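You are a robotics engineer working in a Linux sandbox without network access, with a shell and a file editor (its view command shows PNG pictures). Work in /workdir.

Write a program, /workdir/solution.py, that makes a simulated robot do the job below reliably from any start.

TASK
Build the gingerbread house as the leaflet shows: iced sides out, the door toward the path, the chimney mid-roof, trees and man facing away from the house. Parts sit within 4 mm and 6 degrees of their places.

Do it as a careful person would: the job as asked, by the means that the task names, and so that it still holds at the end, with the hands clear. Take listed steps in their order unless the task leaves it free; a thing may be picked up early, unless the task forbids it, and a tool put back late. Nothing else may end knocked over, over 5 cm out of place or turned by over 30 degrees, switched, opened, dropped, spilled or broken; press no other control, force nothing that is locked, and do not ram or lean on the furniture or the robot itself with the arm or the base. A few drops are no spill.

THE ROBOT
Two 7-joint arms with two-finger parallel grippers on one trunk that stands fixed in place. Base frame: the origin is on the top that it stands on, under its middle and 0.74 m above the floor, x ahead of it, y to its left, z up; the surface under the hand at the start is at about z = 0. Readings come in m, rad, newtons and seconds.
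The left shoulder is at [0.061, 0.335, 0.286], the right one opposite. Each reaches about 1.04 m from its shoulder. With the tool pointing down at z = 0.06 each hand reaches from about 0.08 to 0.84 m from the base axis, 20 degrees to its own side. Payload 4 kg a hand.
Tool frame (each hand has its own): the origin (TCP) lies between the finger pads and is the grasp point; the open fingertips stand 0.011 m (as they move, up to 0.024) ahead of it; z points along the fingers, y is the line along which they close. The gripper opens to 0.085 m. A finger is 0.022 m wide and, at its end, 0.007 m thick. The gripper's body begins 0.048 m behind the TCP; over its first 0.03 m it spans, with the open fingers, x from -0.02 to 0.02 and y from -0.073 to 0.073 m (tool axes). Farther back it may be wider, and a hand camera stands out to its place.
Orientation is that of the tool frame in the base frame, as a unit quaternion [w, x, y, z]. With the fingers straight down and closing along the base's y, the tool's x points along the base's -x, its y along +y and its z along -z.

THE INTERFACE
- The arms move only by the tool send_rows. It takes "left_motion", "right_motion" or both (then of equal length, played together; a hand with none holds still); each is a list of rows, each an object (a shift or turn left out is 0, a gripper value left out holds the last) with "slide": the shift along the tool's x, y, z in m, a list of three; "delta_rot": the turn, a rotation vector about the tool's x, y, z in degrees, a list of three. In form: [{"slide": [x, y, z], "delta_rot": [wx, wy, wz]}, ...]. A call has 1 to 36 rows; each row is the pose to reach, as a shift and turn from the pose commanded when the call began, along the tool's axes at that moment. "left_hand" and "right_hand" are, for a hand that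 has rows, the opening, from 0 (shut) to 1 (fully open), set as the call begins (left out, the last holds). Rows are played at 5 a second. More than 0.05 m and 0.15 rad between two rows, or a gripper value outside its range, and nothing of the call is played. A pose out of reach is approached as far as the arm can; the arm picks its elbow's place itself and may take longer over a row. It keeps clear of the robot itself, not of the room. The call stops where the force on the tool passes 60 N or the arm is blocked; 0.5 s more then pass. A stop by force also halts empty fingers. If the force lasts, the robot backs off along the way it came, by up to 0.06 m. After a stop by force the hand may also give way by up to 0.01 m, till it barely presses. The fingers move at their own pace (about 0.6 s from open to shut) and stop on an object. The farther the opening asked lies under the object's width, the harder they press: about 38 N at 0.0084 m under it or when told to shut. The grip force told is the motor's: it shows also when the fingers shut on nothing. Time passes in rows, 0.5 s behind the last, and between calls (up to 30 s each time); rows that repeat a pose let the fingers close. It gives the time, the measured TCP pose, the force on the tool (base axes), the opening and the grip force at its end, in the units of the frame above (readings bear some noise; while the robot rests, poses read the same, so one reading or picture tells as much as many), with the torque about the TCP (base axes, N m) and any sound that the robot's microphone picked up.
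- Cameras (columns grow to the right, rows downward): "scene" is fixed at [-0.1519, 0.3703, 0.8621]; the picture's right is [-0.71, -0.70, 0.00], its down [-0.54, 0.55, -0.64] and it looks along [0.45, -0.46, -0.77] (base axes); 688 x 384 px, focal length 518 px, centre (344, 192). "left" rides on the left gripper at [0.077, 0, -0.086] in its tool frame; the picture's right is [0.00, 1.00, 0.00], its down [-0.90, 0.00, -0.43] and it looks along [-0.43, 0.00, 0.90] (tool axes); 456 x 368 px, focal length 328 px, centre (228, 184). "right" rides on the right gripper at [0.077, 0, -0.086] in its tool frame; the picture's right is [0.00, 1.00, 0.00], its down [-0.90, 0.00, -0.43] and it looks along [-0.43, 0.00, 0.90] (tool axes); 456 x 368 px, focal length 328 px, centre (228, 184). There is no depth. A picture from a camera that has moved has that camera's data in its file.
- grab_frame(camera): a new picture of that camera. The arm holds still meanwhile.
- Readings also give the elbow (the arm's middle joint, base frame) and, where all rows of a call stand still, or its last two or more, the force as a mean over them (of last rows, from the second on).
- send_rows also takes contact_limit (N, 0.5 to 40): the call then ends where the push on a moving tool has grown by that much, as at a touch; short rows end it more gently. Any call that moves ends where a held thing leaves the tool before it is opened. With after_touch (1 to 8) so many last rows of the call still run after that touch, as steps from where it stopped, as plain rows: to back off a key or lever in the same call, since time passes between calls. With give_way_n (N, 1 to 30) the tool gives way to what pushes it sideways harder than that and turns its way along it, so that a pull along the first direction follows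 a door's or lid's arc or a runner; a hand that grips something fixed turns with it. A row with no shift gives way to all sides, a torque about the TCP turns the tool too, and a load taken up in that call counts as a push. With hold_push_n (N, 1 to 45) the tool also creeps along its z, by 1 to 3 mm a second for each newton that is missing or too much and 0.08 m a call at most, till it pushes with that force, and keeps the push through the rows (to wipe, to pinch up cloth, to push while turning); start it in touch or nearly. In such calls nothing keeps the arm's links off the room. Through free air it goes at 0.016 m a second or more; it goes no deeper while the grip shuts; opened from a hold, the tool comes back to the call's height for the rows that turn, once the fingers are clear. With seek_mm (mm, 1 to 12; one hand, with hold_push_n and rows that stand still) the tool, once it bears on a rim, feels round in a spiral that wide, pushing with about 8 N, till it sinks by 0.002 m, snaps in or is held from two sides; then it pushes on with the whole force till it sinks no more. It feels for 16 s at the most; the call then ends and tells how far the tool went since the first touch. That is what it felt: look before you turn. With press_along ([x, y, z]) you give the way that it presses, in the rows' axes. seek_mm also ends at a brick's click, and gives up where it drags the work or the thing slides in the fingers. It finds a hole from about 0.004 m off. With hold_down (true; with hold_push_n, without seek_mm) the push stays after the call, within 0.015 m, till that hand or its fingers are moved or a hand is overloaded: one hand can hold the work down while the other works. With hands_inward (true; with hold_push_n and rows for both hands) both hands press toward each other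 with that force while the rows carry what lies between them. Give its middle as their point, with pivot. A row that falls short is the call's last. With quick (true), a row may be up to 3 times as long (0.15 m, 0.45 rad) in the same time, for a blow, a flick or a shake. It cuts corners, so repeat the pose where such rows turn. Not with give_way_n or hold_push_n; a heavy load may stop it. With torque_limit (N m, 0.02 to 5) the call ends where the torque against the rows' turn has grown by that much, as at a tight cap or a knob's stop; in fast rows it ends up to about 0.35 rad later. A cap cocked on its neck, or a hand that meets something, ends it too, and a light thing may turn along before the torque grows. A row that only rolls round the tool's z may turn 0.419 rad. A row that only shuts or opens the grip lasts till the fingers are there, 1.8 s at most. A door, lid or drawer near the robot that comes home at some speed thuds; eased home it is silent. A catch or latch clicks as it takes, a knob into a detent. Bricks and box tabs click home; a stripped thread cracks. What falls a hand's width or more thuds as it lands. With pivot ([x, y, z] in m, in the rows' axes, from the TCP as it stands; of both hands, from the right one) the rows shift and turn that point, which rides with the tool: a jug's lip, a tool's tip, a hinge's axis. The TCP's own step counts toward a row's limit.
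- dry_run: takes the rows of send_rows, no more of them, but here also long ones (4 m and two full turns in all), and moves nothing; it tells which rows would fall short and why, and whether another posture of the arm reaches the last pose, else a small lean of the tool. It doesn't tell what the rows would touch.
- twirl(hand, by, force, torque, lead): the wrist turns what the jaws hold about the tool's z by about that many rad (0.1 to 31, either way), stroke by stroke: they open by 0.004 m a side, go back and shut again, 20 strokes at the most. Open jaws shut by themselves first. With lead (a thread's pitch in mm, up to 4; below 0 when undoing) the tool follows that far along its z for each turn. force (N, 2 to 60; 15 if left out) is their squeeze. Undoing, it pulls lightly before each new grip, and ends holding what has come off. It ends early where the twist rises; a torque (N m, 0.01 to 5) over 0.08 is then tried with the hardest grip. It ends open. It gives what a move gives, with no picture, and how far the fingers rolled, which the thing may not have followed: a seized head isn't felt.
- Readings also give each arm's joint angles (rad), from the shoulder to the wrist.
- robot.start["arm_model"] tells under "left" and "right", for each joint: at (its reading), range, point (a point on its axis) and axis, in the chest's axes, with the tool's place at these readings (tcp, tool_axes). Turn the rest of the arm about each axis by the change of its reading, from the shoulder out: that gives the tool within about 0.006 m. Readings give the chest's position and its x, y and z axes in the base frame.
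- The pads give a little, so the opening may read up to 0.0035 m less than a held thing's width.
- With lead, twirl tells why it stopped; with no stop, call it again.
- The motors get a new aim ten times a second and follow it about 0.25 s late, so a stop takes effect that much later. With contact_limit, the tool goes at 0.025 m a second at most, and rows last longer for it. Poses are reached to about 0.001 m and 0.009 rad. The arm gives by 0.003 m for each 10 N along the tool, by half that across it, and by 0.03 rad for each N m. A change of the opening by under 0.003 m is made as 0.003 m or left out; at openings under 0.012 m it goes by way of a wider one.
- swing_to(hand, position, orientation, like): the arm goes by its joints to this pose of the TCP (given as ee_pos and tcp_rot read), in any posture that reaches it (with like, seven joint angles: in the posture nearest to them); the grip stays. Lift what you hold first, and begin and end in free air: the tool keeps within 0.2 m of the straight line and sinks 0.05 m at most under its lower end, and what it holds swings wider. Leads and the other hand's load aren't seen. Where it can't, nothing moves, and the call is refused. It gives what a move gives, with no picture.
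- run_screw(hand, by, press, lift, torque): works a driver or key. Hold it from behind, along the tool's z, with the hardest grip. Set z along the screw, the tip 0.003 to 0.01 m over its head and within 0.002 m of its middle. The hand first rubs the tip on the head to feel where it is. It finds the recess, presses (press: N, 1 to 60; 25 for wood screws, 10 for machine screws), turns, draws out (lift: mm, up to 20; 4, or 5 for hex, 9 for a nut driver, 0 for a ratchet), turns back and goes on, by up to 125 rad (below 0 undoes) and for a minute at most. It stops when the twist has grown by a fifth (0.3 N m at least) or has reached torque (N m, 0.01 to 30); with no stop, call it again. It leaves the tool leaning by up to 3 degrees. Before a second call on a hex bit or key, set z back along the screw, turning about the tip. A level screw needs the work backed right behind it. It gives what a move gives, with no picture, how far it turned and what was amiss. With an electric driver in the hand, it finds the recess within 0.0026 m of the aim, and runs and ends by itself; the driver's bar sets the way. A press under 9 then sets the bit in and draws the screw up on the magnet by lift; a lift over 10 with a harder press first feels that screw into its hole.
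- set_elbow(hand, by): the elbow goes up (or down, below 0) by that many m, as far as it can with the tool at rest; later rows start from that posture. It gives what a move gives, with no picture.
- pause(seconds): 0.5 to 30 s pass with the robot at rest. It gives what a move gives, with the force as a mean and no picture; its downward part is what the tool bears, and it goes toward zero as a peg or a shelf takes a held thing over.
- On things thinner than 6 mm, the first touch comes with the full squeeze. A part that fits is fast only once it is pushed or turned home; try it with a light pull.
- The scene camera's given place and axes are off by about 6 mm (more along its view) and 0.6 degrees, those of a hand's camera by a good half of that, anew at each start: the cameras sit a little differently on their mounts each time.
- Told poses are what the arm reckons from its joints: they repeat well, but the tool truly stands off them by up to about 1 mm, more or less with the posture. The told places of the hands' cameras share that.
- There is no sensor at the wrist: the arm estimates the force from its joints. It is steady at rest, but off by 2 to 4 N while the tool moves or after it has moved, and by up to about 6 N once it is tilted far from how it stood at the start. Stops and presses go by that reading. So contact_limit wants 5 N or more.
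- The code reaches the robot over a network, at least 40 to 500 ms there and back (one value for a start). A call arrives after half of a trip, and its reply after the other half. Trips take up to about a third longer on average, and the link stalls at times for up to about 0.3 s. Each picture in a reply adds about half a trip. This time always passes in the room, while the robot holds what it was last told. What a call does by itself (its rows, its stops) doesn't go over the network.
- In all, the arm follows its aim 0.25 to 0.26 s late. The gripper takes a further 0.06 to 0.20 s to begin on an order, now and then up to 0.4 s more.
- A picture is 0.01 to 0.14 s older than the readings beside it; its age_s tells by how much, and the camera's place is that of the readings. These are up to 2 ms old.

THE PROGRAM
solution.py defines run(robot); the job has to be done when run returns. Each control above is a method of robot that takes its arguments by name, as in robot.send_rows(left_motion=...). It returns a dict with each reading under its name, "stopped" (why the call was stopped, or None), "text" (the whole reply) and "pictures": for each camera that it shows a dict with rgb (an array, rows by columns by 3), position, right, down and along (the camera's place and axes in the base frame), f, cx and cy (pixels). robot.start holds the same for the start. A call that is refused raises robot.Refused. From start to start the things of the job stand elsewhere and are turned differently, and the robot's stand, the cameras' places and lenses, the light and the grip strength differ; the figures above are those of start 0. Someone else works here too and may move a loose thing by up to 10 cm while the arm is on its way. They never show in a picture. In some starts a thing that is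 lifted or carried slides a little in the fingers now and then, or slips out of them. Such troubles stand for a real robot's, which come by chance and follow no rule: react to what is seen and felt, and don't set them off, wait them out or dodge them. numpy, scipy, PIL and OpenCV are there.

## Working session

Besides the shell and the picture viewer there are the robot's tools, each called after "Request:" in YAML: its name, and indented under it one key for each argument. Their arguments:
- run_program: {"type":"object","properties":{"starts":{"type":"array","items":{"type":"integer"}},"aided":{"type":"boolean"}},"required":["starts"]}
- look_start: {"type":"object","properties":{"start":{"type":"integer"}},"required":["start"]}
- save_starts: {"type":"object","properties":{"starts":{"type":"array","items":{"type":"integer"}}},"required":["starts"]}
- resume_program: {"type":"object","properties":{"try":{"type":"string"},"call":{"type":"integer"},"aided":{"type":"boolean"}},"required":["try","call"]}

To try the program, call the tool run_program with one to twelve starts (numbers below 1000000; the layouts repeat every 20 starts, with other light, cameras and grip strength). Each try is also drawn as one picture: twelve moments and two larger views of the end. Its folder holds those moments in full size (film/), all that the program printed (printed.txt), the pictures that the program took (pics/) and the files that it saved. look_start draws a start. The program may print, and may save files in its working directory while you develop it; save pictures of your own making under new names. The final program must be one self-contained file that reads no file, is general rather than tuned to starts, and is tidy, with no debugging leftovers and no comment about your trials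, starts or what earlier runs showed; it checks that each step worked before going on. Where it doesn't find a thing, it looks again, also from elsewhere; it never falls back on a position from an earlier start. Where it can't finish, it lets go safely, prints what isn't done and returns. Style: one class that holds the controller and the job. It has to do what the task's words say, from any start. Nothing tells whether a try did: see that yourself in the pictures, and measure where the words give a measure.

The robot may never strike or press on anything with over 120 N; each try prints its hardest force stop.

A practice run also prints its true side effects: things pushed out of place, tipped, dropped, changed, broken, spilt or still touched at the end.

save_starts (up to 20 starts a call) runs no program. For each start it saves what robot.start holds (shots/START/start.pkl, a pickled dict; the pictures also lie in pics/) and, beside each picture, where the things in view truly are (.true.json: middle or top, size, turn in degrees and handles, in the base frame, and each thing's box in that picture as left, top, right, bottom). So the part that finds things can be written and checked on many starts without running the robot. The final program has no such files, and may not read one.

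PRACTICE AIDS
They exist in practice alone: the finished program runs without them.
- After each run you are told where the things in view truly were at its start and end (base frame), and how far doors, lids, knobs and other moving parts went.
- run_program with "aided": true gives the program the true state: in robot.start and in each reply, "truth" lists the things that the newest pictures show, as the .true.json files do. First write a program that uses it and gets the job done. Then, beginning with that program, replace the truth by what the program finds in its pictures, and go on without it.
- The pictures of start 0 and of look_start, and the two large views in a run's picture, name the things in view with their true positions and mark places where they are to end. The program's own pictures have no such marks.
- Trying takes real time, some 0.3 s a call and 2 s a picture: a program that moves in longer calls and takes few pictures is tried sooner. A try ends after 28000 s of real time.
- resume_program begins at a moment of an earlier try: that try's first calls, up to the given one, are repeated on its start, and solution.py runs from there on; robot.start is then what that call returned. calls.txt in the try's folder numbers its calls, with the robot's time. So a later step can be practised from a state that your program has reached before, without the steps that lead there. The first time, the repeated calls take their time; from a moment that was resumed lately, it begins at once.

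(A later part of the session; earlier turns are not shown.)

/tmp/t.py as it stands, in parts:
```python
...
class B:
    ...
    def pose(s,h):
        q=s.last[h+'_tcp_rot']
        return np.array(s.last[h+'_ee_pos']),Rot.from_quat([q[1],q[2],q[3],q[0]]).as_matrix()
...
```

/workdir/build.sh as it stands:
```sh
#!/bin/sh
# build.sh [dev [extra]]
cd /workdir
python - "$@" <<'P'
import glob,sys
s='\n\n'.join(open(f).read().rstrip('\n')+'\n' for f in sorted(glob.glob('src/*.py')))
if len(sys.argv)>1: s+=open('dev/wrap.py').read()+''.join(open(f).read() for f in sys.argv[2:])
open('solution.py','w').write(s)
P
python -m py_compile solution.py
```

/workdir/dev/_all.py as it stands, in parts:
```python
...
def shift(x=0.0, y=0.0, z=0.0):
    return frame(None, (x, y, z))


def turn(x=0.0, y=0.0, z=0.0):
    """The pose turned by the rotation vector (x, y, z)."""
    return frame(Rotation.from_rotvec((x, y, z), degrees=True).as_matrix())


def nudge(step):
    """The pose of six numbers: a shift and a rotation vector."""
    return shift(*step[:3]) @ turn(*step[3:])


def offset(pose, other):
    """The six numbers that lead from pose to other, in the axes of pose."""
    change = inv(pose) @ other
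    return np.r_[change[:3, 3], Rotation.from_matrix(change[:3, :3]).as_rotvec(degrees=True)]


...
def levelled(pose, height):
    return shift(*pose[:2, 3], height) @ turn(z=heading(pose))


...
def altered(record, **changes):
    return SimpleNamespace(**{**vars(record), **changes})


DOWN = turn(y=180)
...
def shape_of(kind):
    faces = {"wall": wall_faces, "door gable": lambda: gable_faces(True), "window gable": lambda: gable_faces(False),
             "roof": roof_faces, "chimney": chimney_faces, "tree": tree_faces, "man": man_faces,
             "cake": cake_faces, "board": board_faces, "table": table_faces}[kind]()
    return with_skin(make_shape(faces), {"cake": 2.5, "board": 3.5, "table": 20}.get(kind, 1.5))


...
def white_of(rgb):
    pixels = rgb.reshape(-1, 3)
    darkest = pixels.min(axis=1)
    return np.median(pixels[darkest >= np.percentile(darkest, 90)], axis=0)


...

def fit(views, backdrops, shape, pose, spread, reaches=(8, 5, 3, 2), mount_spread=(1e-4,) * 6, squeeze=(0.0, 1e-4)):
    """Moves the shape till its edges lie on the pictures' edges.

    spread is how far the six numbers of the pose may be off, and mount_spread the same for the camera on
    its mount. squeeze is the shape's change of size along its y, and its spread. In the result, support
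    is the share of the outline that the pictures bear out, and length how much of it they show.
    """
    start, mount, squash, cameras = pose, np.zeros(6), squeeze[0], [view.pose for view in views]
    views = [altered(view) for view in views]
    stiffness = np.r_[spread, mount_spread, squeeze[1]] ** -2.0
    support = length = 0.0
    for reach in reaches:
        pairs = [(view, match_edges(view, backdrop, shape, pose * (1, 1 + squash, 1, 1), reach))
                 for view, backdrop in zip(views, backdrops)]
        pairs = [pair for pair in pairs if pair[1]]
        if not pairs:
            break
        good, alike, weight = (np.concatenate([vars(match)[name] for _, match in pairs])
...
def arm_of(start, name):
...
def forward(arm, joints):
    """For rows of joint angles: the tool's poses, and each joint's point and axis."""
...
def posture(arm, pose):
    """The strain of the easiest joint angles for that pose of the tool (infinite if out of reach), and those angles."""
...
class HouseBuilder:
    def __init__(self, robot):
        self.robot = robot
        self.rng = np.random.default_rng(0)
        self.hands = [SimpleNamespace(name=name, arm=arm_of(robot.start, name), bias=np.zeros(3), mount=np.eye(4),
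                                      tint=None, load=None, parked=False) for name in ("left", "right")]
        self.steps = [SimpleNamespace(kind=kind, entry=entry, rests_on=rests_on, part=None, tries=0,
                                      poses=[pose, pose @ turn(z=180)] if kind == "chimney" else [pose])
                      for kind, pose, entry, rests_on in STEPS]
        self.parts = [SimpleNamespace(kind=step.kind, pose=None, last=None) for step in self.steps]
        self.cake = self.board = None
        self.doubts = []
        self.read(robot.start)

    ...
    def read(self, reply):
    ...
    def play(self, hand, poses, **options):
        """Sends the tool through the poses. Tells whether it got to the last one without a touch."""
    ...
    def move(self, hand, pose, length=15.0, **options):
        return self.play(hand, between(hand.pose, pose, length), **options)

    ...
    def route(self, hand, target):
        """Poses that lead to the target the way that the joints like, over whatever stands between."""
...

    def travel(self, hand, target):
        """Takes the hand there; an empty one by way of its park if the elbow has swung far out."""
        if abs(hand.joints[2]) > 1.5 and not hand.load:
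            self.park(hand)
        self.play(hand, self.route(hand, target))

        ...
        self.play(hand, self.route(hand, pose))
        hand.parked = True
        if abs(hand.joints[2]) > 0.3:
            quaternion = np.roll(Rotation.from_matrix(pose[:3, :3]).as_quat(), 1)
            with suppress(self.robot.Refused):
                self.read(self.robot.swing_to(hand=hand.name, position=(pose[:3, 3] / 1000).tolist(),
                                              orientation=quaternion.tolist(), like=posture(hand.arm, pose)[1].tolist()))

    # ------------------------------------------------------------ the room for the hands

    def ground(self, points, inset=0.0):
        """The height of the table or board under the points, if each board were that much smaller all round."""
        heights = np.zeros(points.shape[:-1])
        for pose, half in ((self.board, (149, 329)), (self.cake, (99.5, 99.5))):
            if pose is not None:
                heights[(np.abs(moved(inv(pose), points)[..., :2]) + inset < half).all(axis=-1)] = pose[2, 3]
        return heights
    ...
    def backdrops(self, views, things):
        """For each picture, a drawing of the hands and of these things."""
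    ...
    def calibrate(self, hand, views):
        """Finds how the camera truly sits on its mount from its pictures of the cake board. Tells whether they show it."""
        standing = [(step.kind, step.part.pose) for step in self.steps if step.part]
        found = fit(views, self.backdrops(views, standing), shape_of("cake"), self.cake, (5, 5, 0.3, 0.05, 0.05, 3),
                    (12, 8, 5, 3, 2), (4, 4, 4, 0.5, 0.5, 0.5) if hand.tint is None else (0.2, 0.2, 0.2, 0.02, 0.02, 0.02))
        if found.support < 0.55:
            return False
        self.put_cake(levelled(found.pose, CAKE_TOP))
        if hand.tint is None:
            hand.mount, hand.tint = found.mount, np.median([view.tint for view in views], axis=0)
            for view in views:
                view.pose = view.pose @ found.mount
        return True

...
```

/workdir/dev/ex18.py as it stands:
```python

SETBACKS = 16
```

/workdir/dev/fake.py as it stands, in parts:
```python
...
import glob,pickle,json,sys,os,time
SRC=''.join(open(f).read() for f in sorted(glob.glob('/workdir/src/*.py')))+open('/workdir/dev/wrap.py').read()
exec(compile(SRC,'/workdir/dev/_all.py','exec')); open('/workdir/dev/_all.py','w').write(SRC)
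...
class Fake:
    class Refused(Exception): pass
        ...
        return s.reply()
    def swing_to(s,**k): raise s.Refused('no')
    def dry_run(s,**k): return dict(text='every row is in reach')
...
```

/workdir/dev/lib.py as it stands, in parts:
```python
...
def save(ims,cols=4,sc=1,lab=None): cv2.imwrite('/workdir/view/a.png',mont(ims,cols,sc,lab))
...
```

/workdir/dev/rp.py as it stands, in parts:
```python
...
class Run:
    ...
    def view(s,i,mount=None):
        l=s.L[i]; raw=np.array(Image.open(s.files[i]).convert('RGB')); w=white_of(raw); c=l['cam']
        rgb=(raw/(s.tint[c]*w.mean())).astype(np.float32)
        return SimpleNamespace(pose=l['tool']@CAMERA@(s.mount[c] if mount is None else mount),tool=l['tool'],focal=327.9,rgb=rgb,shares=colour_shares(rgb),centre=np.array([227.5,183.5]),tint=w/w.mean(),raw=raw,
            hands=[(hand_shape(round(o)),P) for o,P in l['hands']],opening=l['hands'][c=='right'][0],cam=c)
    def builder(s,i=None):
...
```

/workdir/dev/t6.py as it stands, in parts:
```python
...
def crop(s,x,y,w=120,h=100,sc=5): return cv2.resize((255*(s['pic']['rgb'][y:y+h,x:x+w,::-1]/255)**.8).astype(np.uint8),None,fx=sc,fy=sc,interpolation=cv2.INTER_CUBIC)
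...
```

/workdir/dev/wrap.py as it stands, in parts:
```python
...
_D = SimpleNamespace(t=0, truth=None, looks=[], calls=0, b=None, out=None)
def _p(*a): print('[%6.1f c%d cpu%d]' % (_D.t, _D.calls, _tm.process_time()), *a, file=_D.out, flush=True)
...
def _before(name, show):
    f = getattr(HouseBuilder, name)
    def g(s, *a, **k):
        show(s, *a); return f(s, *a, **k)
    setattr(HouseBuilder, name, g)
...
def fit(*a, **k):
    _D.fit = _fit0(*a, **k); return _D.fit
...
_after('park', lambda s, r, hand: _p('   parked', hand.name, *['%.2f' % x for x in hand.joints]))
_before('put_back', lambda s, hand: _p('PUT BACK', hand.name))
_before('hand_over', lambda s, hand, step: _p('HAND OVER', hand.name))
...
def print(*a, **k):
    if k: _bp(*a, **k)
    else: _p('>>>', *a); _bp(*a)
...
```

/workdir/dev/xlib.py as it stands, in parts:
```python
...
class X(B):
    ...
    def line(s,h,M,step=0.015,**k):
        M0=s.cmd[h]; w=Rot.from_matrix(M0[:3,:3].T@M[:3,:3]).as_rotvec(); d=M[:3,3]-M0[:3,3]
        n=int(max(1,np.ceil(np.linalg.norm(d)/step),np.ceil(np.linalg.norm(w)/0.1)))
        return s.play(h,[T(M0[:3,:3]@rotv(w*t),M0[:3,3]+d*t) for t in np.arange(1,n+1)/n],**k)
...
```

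View /workdir/view/a.png

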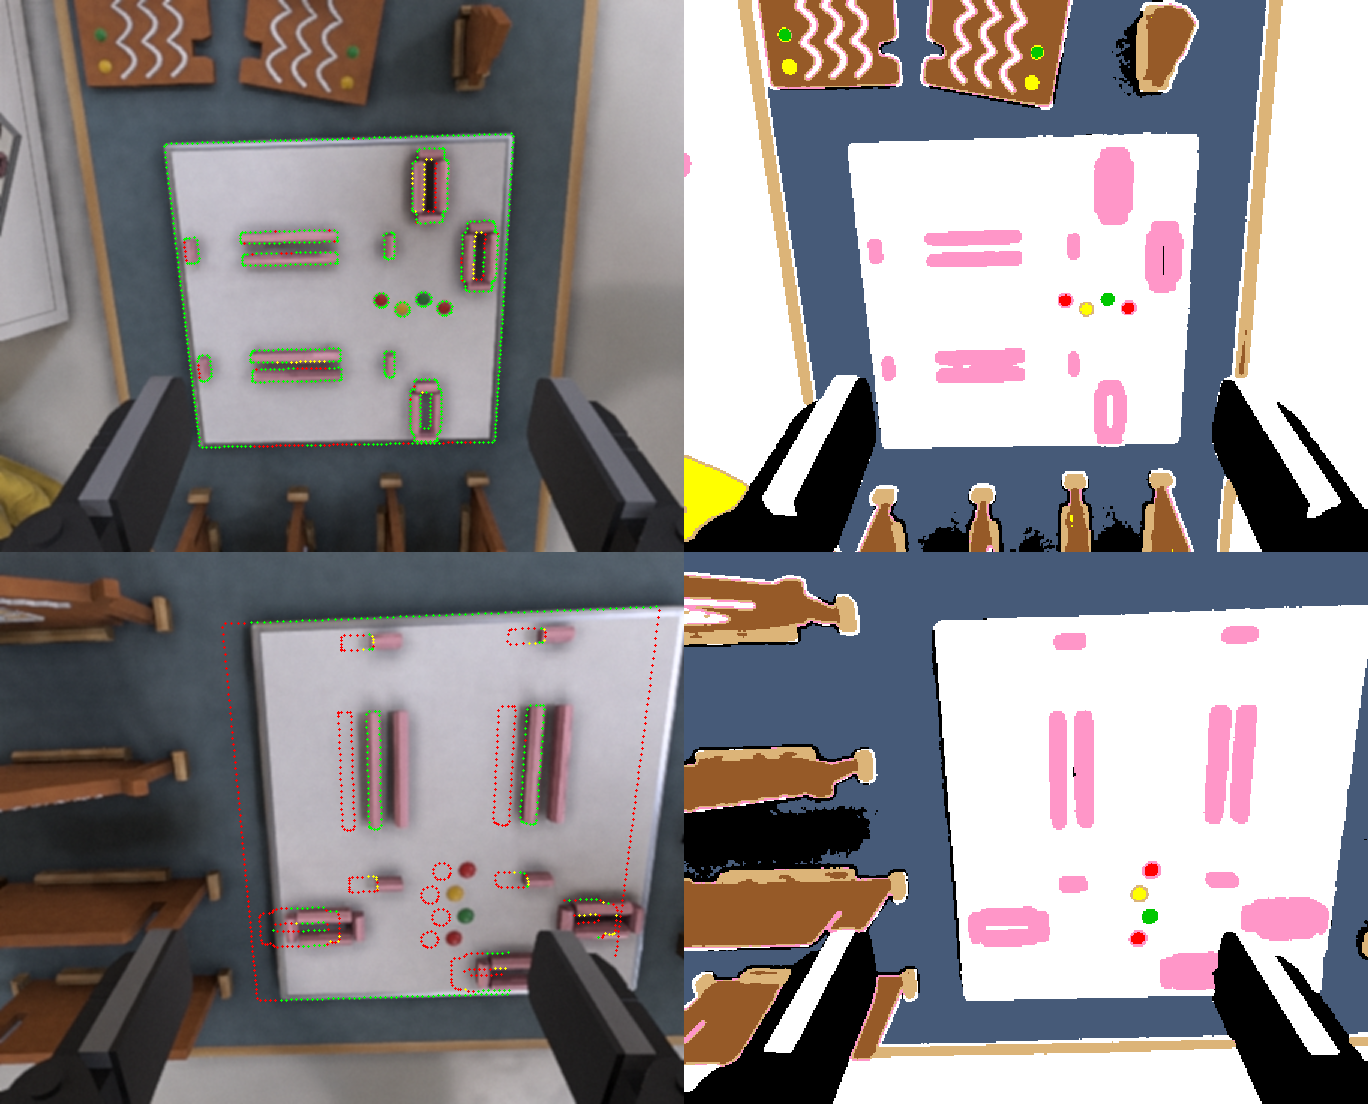

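```bash
cd /workdir && cat > e7.py <<'P'
from dev.ed import *
sub(D, '''def fit(views, backdrops, shape, pose, spread, reaches=(8, 5, 3, 2), mount_spread=(1e-4,) * 6, squeeze=(0.0, 1e-4)):
    """Moves the shape till its edges lie on the pictures' edges.

    spread is how far the six numbers of the pose may be off, and mount_spread the same for the camera on
    its mount. squeeze is the shape's change of size along its y, and its spread. In the result, support
    is the share of the outline that the pictures bear out, and length how much of it they show.
    """
    start, mount, squash, cameras = pose, np.zeros(6), squeeze[0], [view.pose for view in views]
    views = [altered(view) for view in views]
''', '''def fit(views, backdrops, shape, pose, spread, reaches=(8, 5, 3, 2), mount=(0,) * 6, mount_spread=(1e-4,) * 6,
        squeeze=(0.0, 1e-4)):
    """Moves the shape till its edges lie on the pictures' edges.

    spread is how far the six numbers of the pose may be off. mount is a guess at the six numbers by which the
    camera is off on its mount. squeeze is the shape's change of size along its y, and its spread. In the result,
    support is the share of the outline that the pictures bear out, and length how much of it they show.
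    """
    start, squash, cameras = pose, squeeze[0], [view.pose for view in views]
    views = [altered(view, pose=view.pose @ nudge(mount)) for view in views]
''')
cut(F, '''        standing = [(step.kind, step.part.pose) for step in self.steps if step.part]
        found = fit(''', '''        if found.support < 0.55:
            return False''', '''        backdrops, fits = self.backdrops(views, [(step.kind, step.part.pose) for step in self.steps if step.part]), []
        mount_spread = np.array((4, 4, 4, 0.5, 0.5, 0.5)) * (1 if hand.tint is None else 0.05)
        for x, y, carried in product((0, -6, 6), (0, -6, 6), (1, 0)):
            guess = shift(*views[0].pose[:2, :2] @ (x, y) * carried) @ self.cake
            fits.append(fit(views, backdrops, shape_of("cake"), guess, (8, 8, 0.3, 0.05, 0.05, 3), (12, 8, 5, 3, 2),
                            (x, y, 0, 0, 0, 0), mount_spread))
            if fits[-1].support > 0.76:
                break
        found = max(fits, key=lambda found: found.support)
''')
cut(F, '''    def travel(self, hand, target):''', '''    # ------------------------------------------------------------ the room''', '''    def raise_elbow(self, hand):
        """Brings the elbow back up where turning the tool has swung it out."""
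        strain, joints = posture(hand.arm, hand.pose)
        wanted, now = forward(hand.arm, np.array([joints, hand.joints]))[1][:, 3, 2]
        if np.isfinite(strain) and wanted > now + 25:
            with suppress(self.robot.Refused):
                self.read(self.robot.set_elbow(hand=hand.name, by=float(wanted - now) / 1000))

    def swing_to_park(self, hand):
        """Goes there by the joints, which puts the arm into its easiest posture."""
        orientation = np.roll(Rotation.from_matrix(hand.park[:3, :3]).as_quat(), 1)
        with suppress(self.robot.Refused):
            self.read(self.robot.swing_to(hand=hand.name, position=(hand.park[:3, 3] / 1000).tolist(),
                                          orientation=orientation.tolist(), like=posture(hand.arm, hand.park)[1].tolist()))

    def travel(self, hand, target):
        """Takes the hand there in stages. An empty hand that gets stuck on the way rises and swings to its park."""
        poses, empty = self.route(hand, target), not hand.load
        try:
            for first in range(0, len(poses), 20):
                self.play(hand, poses[first:first + 20])
                self.raise_elbow(hand)
        except Setback:
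            self.raise_elbow(hand)
            if empty:
                self.move(hand, shift(z=max(260 - hand.pose[2, 3], 0)) @ hand.pose)
                self.swing_to_park(hand)
            raise

    def park(self, hand):
        if not hand.parked:
            self.travel(hand, hand.park)
            if abs(hand.joints[2]) > 0.3:
                self.swing_to_park(hand)
            hand.parked = True

''')
sub(F, '''        self.hands = [SimpleNamespace(name=name, arm=arm_of(robot.start, name), bias=np.zeros(3), mount=np.eye(4),
                                      tint=None, load=None, parked=False) for name in ("left", "right")]''',
'''        self.hands = [SimpleNamespace(name=name, arm=arm_of(robot.start, name), bias=np.zeros(3), mount=np.eye(4), tint=None,
                                      load=None, parked=False, park=shift(270, 500 * side, 300) @ turn(z=130 * side) @ DOWN)
                      for name, side in (("left", 1), ("right", -1))]''')
sub('/workdir/dev/wrap.py', "_before('put_back'", """_raise0 = HouseBuilder.raise_elbow
def _raise(s, hand):
    j, P, t = hand.joints, hand.pose, _D.t; _raise0(s, hand)
    if _D.t != t: _p('   elbow', hand.name, 'j3 %.2f -> %.2f in %.1f s' % (j[2], hand.joints[2], _D.t - t), offset(P, hand.pose))
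HouseBuilder.raise_elbow = _raise
_before('put_back'""")
sub('/workdir/dev/fake.py', "    def swing_to(", "    def set_elbow(s,**k): raise s.Refused('no')\n    def swing_to(")
P
./py e7.py; grep -n "fit(" src/*.py | grep -v "def \|refit\|best_fit\|rated_fit" | cut -c1-170; ./build.sh dev dev/ex18.py; cat > t4.py <<'P'
from dev.rp import *
np.set_printoptions(precision=1,suppress=True,linewidth=200)
rng=np.random.default_rng(1); import sys
for run in ('030_start213','030_start210','025_start202','025_start207','030_start215'):
    R=Run(run)
    if run.endswith('213'):
        R.mount['left']=nudge([-4.05,-4.7,-0.63,0.13,-0.33,-0.02]); w=white_of(np.array(Image.open(R.files[1]).convert('RGB'))); R.tint['left']=w/w.mean(); true=shift(321.05,18.87,22)@turn(z=-88.27)
    else: true=R.builder(6).cake
    res=[]
    for k in range(12):
        a=rng.uniform(0,6.28); r=rng.uniform(5,12); e=nudge(np.r_[r*np.cos(a),r*np.sin(a),rng.normal()*5,rng.normal(size=3)*.4])
        views=[R.view(i,R.mount['left']@inv(e)) for i in (1,2,3)]; b=R.builder(); hand=b.hands[0]
        v=views[0].pose; good=R.view(1).pose
        b.cake=levelled(v@inv(good)@true,22) if k%2 else true
        t=time.time(); ok=b.calibrate(hand,views)
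        res.append('%s%.1f/%.0fs'%('' if ok else 'NO ',norm(offset(true,b.cake)),time.time()-t))
    print(run,*res)
P
timeout 560 ./py t4.py
```

```text
src/d_vision.py:244:    found = fit(views, backdrops, shape_of(kind), guess, spread, reaches)
src/d_vision.py:279:    line = np.c_[np.polyval(np.polyfit(ends[:, 1], ends[:, 0], 1), rows), rows]
src/d_vision.py:366:        fits.append(fit([view], [backdrop], at_pads, view.tool @ PADS, spread, squeeze=squeeze))
src/f_job.py:275:            fits.append(fit(views, backdrops, shape_of("cake"), guess, (8, 8, 0.3, 0.05, 0.05, 3), (12, 8, 5, 3, 2),
src/f_job.py:306:        found = max((fit(views, backdrops, shape, self.cake, (3, 3, 0.5, 0.1, 0.1, 2), reaches)
030_start213 0.0/0s 0.0/1s 0.0/0s 0.0/1s 0.1/1s 0.0/1s 0.0/1s 0.0/1s 0.0/0s 0.0/1s 0.1/1s 0.0/1s
030_start210 0.0/0s 0.1/1s 0.0/2s 0.1/1s 0.0/0s 0.0/2s 0.0/0s 0.0/0s 0.0/3s 0.0/0s 0.0/0s 0.0/1s
025_start202 0.0/0s 0.1/1s 0.0/0s 0.0/0s 0.0/0s 0.1/1s 0.0/0s 0.1/1s 0.0/0s 0.0/1s 0.0/1s 0.0/1s
025_start207 0.0/0s 0.0/1s 0.1/1s 0.1/0s 0.0/0s 0.0/0s 0.0/0s 0.1/0s 0.0/0s 0.1/3s 0.0/0s 0.1/3s
030_start215 0.0/0s 0.0/1s 0.0/1s 0.0/1s 0.0/0s 0.0/0s 0.0/0s 0.0/1s 0.0/0s 0.1/0s 0.1/0s 0.0/0s
```

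```bash
cd /workdir && for r in 211 215; do echo == $r; n=$(grep -n 'does not go' runs/030_start$r/log.txt | head -1 | cut -d: -f1); sed -n "1,${n}p" runs/030_start$r/log.txt | grep -vE 'parked|joints' | tac | awk '{print} /PLAN/{exit}' | tac | sed -E 's/stopped in row ([0-9]+).*\[\[/touch \1 [[/; s/ +/ /g; s/\[ /[/g; s/ cpu[0-9]+//' | cut -c1-135; done
```

```text
== 211
[233.2 c106] PLAN window gable [372.3 233.7 12. 0.4 -0.5 -89. ] left grasp [0. 0. 83.8 0. 180. 0. ] w 5.8 cost 0.11 
[253.9 c115] refit L37 window gable [0.1 -0.9 0.1 -0.9 -0.3 -0.6] sup 0.90 share 0.31 len 205 
[253.9 c115] refit L37 window gable [-0. -0.1 0. -0.1 -0. -0.1] sup 0.91 share 0.34 len 203 
[253.9 c115] close window gable [371.6 233.9 12. -0.1 0.1 -89.7] 
[260.4 c117] fingers left ask 4.5 w 5.6 F 7.4
[263.8 c121] held L39 window gable [0.2 0.1 0.7 0.2 -0.2 0.3] [0. 0. 0.] sup 0.91 0.91 w 5.6 
[273.8 c124] held L40 window gable [0.2 -0. 0.7 -0.1 -0.2 0.3] [0. 0. 0.] sup 0.96 0.96 w 5.6 
[273.8 c124] cake [-1.5 -0.9 0. 0. 0. -0.3] sup 0.83 len 564 
[276.5 c126] held L41 window gable [0.2 0.1 0.7 0.1 -0.2 0.4] [0. 0. 0.] sup 1.00 1.00 w 5.6 
[276.5 c126] cake [0.3 0.4 0. 0. 0. 0.1] sup 0.84 len 505 
[286.3 c129] STOP touch 8 [[0.7, -1.2, 1.5]]
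[286.3 c130] held L42 window gable [-0.3 0.2 5.7 -0.2 -0.2 0.3] [-0.5 5. 0. ] sup 0.92 1.00 w 5.6 
[286.3 c130] miss seat 1.54 [0.1 -0.3 -5.1 0.3 -0.2 0.4]
[290.4 c132] STOP touch 6 [[0.1, -1.4, 2.6]]
[290.4 c133] held L43 window gable [-0.3 0.2 5.7 -0.2 -0.2 0.3] [-0.5 5. 0. ] sup 0.92 0.92 w 5.6 
[290.4 c133] miss seat 1.62 [0.5 0.2 -5.3 0.3 -0.2 -0.1]
[294.8 c136] held L44 window gable [-0.3 0.2 5.7 -0.2 -0.2 0.3] [-0.5 5. 0. ] sup 0.91 0.91 w 5.6 
[294.8 c136] miss seat 1.70 [1.5 0.4 -5.4 0.2 -0.2 -0. ]
[299.0 c138] STOP touch 6 [[-0.1, -0.4, 2.9]]
[299.0 c139] held L45 window gable [0.3 0.2 5.8 -0.2 -3.2 0.4] [-0.5 5. -3. ] sup 0.94 0.93 w 5.6 
[299.0 c139] miss seat 1.34 [-0.4 -0.3 -4.4 -0.1 -3. -0.1]
[303.2 c141] STOP touch 5 [[-0.7, -0.7, 2.0]]
[303.2 c142] held L46 window gable [0.3 0.2 5.8 -0.1 -3.2 0.2] [-0.5 5. -3. ] sup 0.94 0.94 w 5.6 
[303.2 c142] miss seat 1.37 [-2.5 -0.1 -3.8 -0.1 0.4 0.1]
[307.6 c144] STOP touch 7 [[0.0, -2.4, 2.9]]
[307.6 c145] held L47 window gable [0.3 0.2 5.8 -0.2 -3.2 0.3] [-0.5 5. -3. ] sup 0.90 0.90 w 5.6 
[307.6 c145] miss seat 1.91 [1.4 -1.4 -6. 0. -0.3 -0. ]
[314.5 c148] held L48 window gable [0.3 0.2 5.8 0.1 -3.2 0.4] [-0.5 5. -3. ] sup 0.89 0.89 w 5.6 
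[314.5 c148] cake [-0.3 -0.4 0. 0. 0. -0. ] sup 0.82 len 568 
[317.1 c150] held L49 window gable [0.3 0.1 5.8 -0.3 -3.2 0.4] [-0.5 5. -3. ] sup 0.88 0.88 w 5.6 
[317.1 c150] cake [0.3 0.2 0. 0. 0. 0. ] sup 0.81 len 529 
[327.7 c153] STOP touch 13 [[-1.1, -2.0, 3.4]]
[327.7 c154] held L50 window gable [0.3 0.2 5.8 -0.1 -3.2 0.3] [-0.5 5. -3. ] sup 0.92 0.92 w 5.6 
[327.7 c154] miss seat 1.78 [-0.4 -0.3 -5.9 -0.5 0.1 -0.1]
[331.8 c156] STOP touch 6 [[0.1, -1.5, 3.0]]
[331.8 c157] held L51 window gable [0.3 0.2 5.8 -0.1 -3.2 0.3] [-0.5 5. -3. ] sup 0.92 0.92 w 5.6 
[331.8 c157] miss seat 1.88 [-0.4 -0.3 -6.2 0.2 0.1 -0. ]
[336.2 c159] STOP touch 6 [[0.4, -3.2, 1.4]]
[336.2 c160] held L52 window gable [0.3 0.2 5.8 -0.2 -3.2 0.4] [-0.5 5. -3. ] sup 0.87 0.87 w 5.6 
[336.2 c160] miss seat 1.97 [1.7 -0. -6.3 -0. -0.3 -0.1]
[340.7 c162] STOP touch 6 [[0.3, -0.9, 1.3]]
[340.7 c163] held L53 window gable [0.3 0.2 5.8 -0.2 -3.2 0.4] [-0.5 5. -3. ] sup 0.89 0.89 w 5.6 
[340.7 c163] miss seat 1.89 [-1.1 -1. -6.1 -0.1 0.3 -0.1]
[344.9 c165] STOP touch 6 [[2.1, -1.9, 1.3]]
[344.9 c166] held L54 window gable [0.3 0.2 5.8 -0.2 -3.2 0.4] [-0.5 5. -3. ] sup 0.92 0.92 w 5.6 
[344.9 c166] miss seat 1.95 [-0. 1.2 -6.3 -0.1 -0.4 -0.1]
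[349.3 c168] STOP touch 6 [[-0.1, -0.5, 3.1]]
[349.3 c169] held L55 window gable [0.3 0.2 5.8 -0.1 -3.2 0.3] [-0.5 5. -3. ] sup 0.90 0.90 w 5.6 
[349.3 c169] miss seat 2.03 [-1.1 -1.3 -6.5 -0.1 0.3 -0.1]
[354.5 c170] >>> Looking again: the window gable does not go into its place.
== 215
[175.8 c83] PLAN door gable [355.9 239.4 11.8 -0. -0.2 -90.5] left grasp [0. 0. 83.8 180. 0. 0. ] w 5.8 cost 0.20 
[187.7 c89] refit L29 door gable [-0. -0.8 -0. -0.4 -0.1 -0.2] sup 0.85 share 0.38 len 194 
[187.7 c89] refit L29 door gable [-0. -0.2 -0. -0. -0. -0.2] sup 0.91 share 0.38 len 174 
[187.7 c89] close door gable [355.3 239.6 12. -0. 0. -90.9] 
[192.8 c91] fingers left ask 4.5 w 5.7 F 7.7
[195.5 c95] held L31 door gable [0.2 0.4 -0.1 -0.3 0.2 -0. ] [0. 0. 0.] sup 0.86 0.86 w 5.7 
[198.8 c97] held L32 door gable [-1.8 -0.2 9.9 0.1 0.2 0. ] [-2. 10. 0.] sup 0.87 0.97 w 5.7 
[198.8 c97] cake [-0.1 -0.9 0. 0. 0. 0. ] sup 0.82 len 680 
[200.9 c99] held L33 door gable [-1.8 -0.2 9.9 0.1 0.2 0. ] [-2. 10. 0.] sup 0.77 0.77 w 5.7 
[200.9 c99] cake [-0.1 0.2 0. 0. 0. 0.1] sup 0.86 len 685 
[206.6 c101] STOP touch 17 [[-0.5, -0.8, 0.2]]
[206.6 c102] held L34 door gable [-1.8 -0.2 9.9 0.2 0.2 0. ] [-2. 10. 0.] sup 0.91 0.91 w 5.7 
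[206.6 c102] miss seat 6.39 [1.1 -0.1 21.1 -0. -0. -0.1]
[210.0 c104] STOP touch 5 [[-0.5, -1.3, -0.2]]
[210.0 c105] held L35 door gable [-1.8 -0.4 9.9 0.1 0.2 0.3] [-2. 10. 0.] sup 0.87 0.87 w 5.7 
[210.0 c105] miss seat 4.75 [-0.7 0.6 15.6 -0.1 -0.1 0.2]
[213.0 c107] STOP touch 4 [[-0.3, -3.0, 1.1]]
[213.0 c108] held L36 door gable [-1.8 -0.4 9.9 0.1 0.2 0.4] [-2. 10. 0.] sup 0.85 0.85 w 5.7 
[213.0 c108] miss seat 4.59 [1.7 -0.3 15.1 0.3 0.2 -0. ]
[218.8 c111] held L37 door gable [-1.8 -0.2 9.9 -0. 0.2 0.2] [-2. 10. 0.] sup 0.67 0.67 w 5.7 
[218.8 c111] miss seat 2.44 [-0.7 -0.5 -8. -0.2 -0.2 0.2]
[221.9 c114] held L38 door gable [-1.8 -0.3 9.9 0.2 0.2 0.1] [-2. 10. 0.] sup 0.79 0.79 w 5.7 
[221.9 c114] miss seat 2.33 [0. 1.6 -7.5 0.2 -0. -0.1]
[225.2 c117] held L39 door gable [-1.8 -0.2 9.9 0.4 0.2 0.1] [-2. 10. 0.] sup 0.84 0.84 w 5.7 
[225.2 c117] miss seat 2.45 [0.2 -1.4 -8. -0.2 0. -0. ]
[231.4 c120] held L40 door gable [-1.8 -0.2 9.9 0.1 0.2 0. ] [-2. 10. 0.] sup 0.85 0.85 w 5.7 
[231.4 c120] cake [-0.6 -0.5 0. 0. 0. 0.2] sup 0.81 len 636 
[233.6 c122] held L41 door gable [-1.8 -0.3 9.9 0.1 0.2 0.1] [-2. 10. 0.] sup 0.77 0.77 w 5.7 
[233.6 c122] cake [0.1 0. 0. 0. 0. -0. ] sup 0.82 len 696 
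[243.2 c126] held L42 door gable [-1.8 -0.2 9.9 0. 0.2 0.2] [-2. 10. 0.] sup 0.70 0.70 w 5.7 
[243.2 c126] miss seat 2.40 [0.2 -0.4 -7.9 -0.5 -0. -0.1]
[246.5 c129] held L43 door gable [-1.8 -0.2 9.9 0.3 0.2 0.1] [-2. 10. 0.] sup 0.86 0.86 w 5.7 
[246.5 c129] miss seat 2.55 [0.2 0.6 -8.4 0.3 -0.1 0.3]
[249.7 c132] held L44 door gable [-1.8 -0.2 9.9 0.3 0.2 0.2] [-2. 10. 0.] sup 0.86 0.86 w 5.7 
[249.7 c132] miss seat 2.54 [1.7 -0.4 -8.2 -0.1 -0.4 -0.2]
[252.8 c135] held L45 door gable [-1.8 -0.1 9.9 -0.1 0.2 0.2] [-2. 10. 0.] sup 0.69 0.69 w 5.7 
[252.8 c135] miss seat 2.69 [-1.5 -0.7 -8.7 -0.3 0.2 0.3]
[255.9 c138] held L46 door gable [-1.8 -0.3 9.9 0.3 0.2 0.2] [-2. 10. 0.] sup 0.83 0.83 w 5.7 
[255.9 c138] miss seat 2.36 [0.6 1.7 -7.6 0.7 0.2 0.2]
[259.1 c141] held L47 door gable [-1.8 -0.2 9.9 0.4 0.2 0.1] [-2. 10. 0.] sup 0.87 0.87 w 5.7 
[259.1 c141] miss seat 2.44 [-0.1 -0.8 -8. -0.1 0.1 -0.2]
[263.8 c142] >>> Looking again: the door gable does not go into its place.
```

```bash
cd /workdir && python - <<'P'
import glob
from PIL import Image, ImageDraw
def pics(run): return sorted([f for f in glob.glob(f'runs/{run}/pics/*.png') if '/000_' not in f],key=lambda f:int(f.split('/')[-1].split('_')[0]))
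items=[('030_start211',i) for i in (38,41,42,45,55)]+[('030_start215',i) for i in (30,31,32,34,36,37,47)]
im=Image.new('RGB',(120*len(items),736))
for k,(r,i) in enumerate(items):
    c=Image.open(pics(r)[i]).crop((198,0,258,368)).resize((120,736),Image.BICUBIC); d=ImageDraw.Draw(c); d.text((2,2),r[-3:]+' L%d'%i,fill=(0,255,255))
    for y in range(0,736,100): d.line((0,y,8,y),fill=(0,255,255))
    im.paste(c,(120*k,0))
im.save('view/a.png')
P
```

```text
(no output)
```

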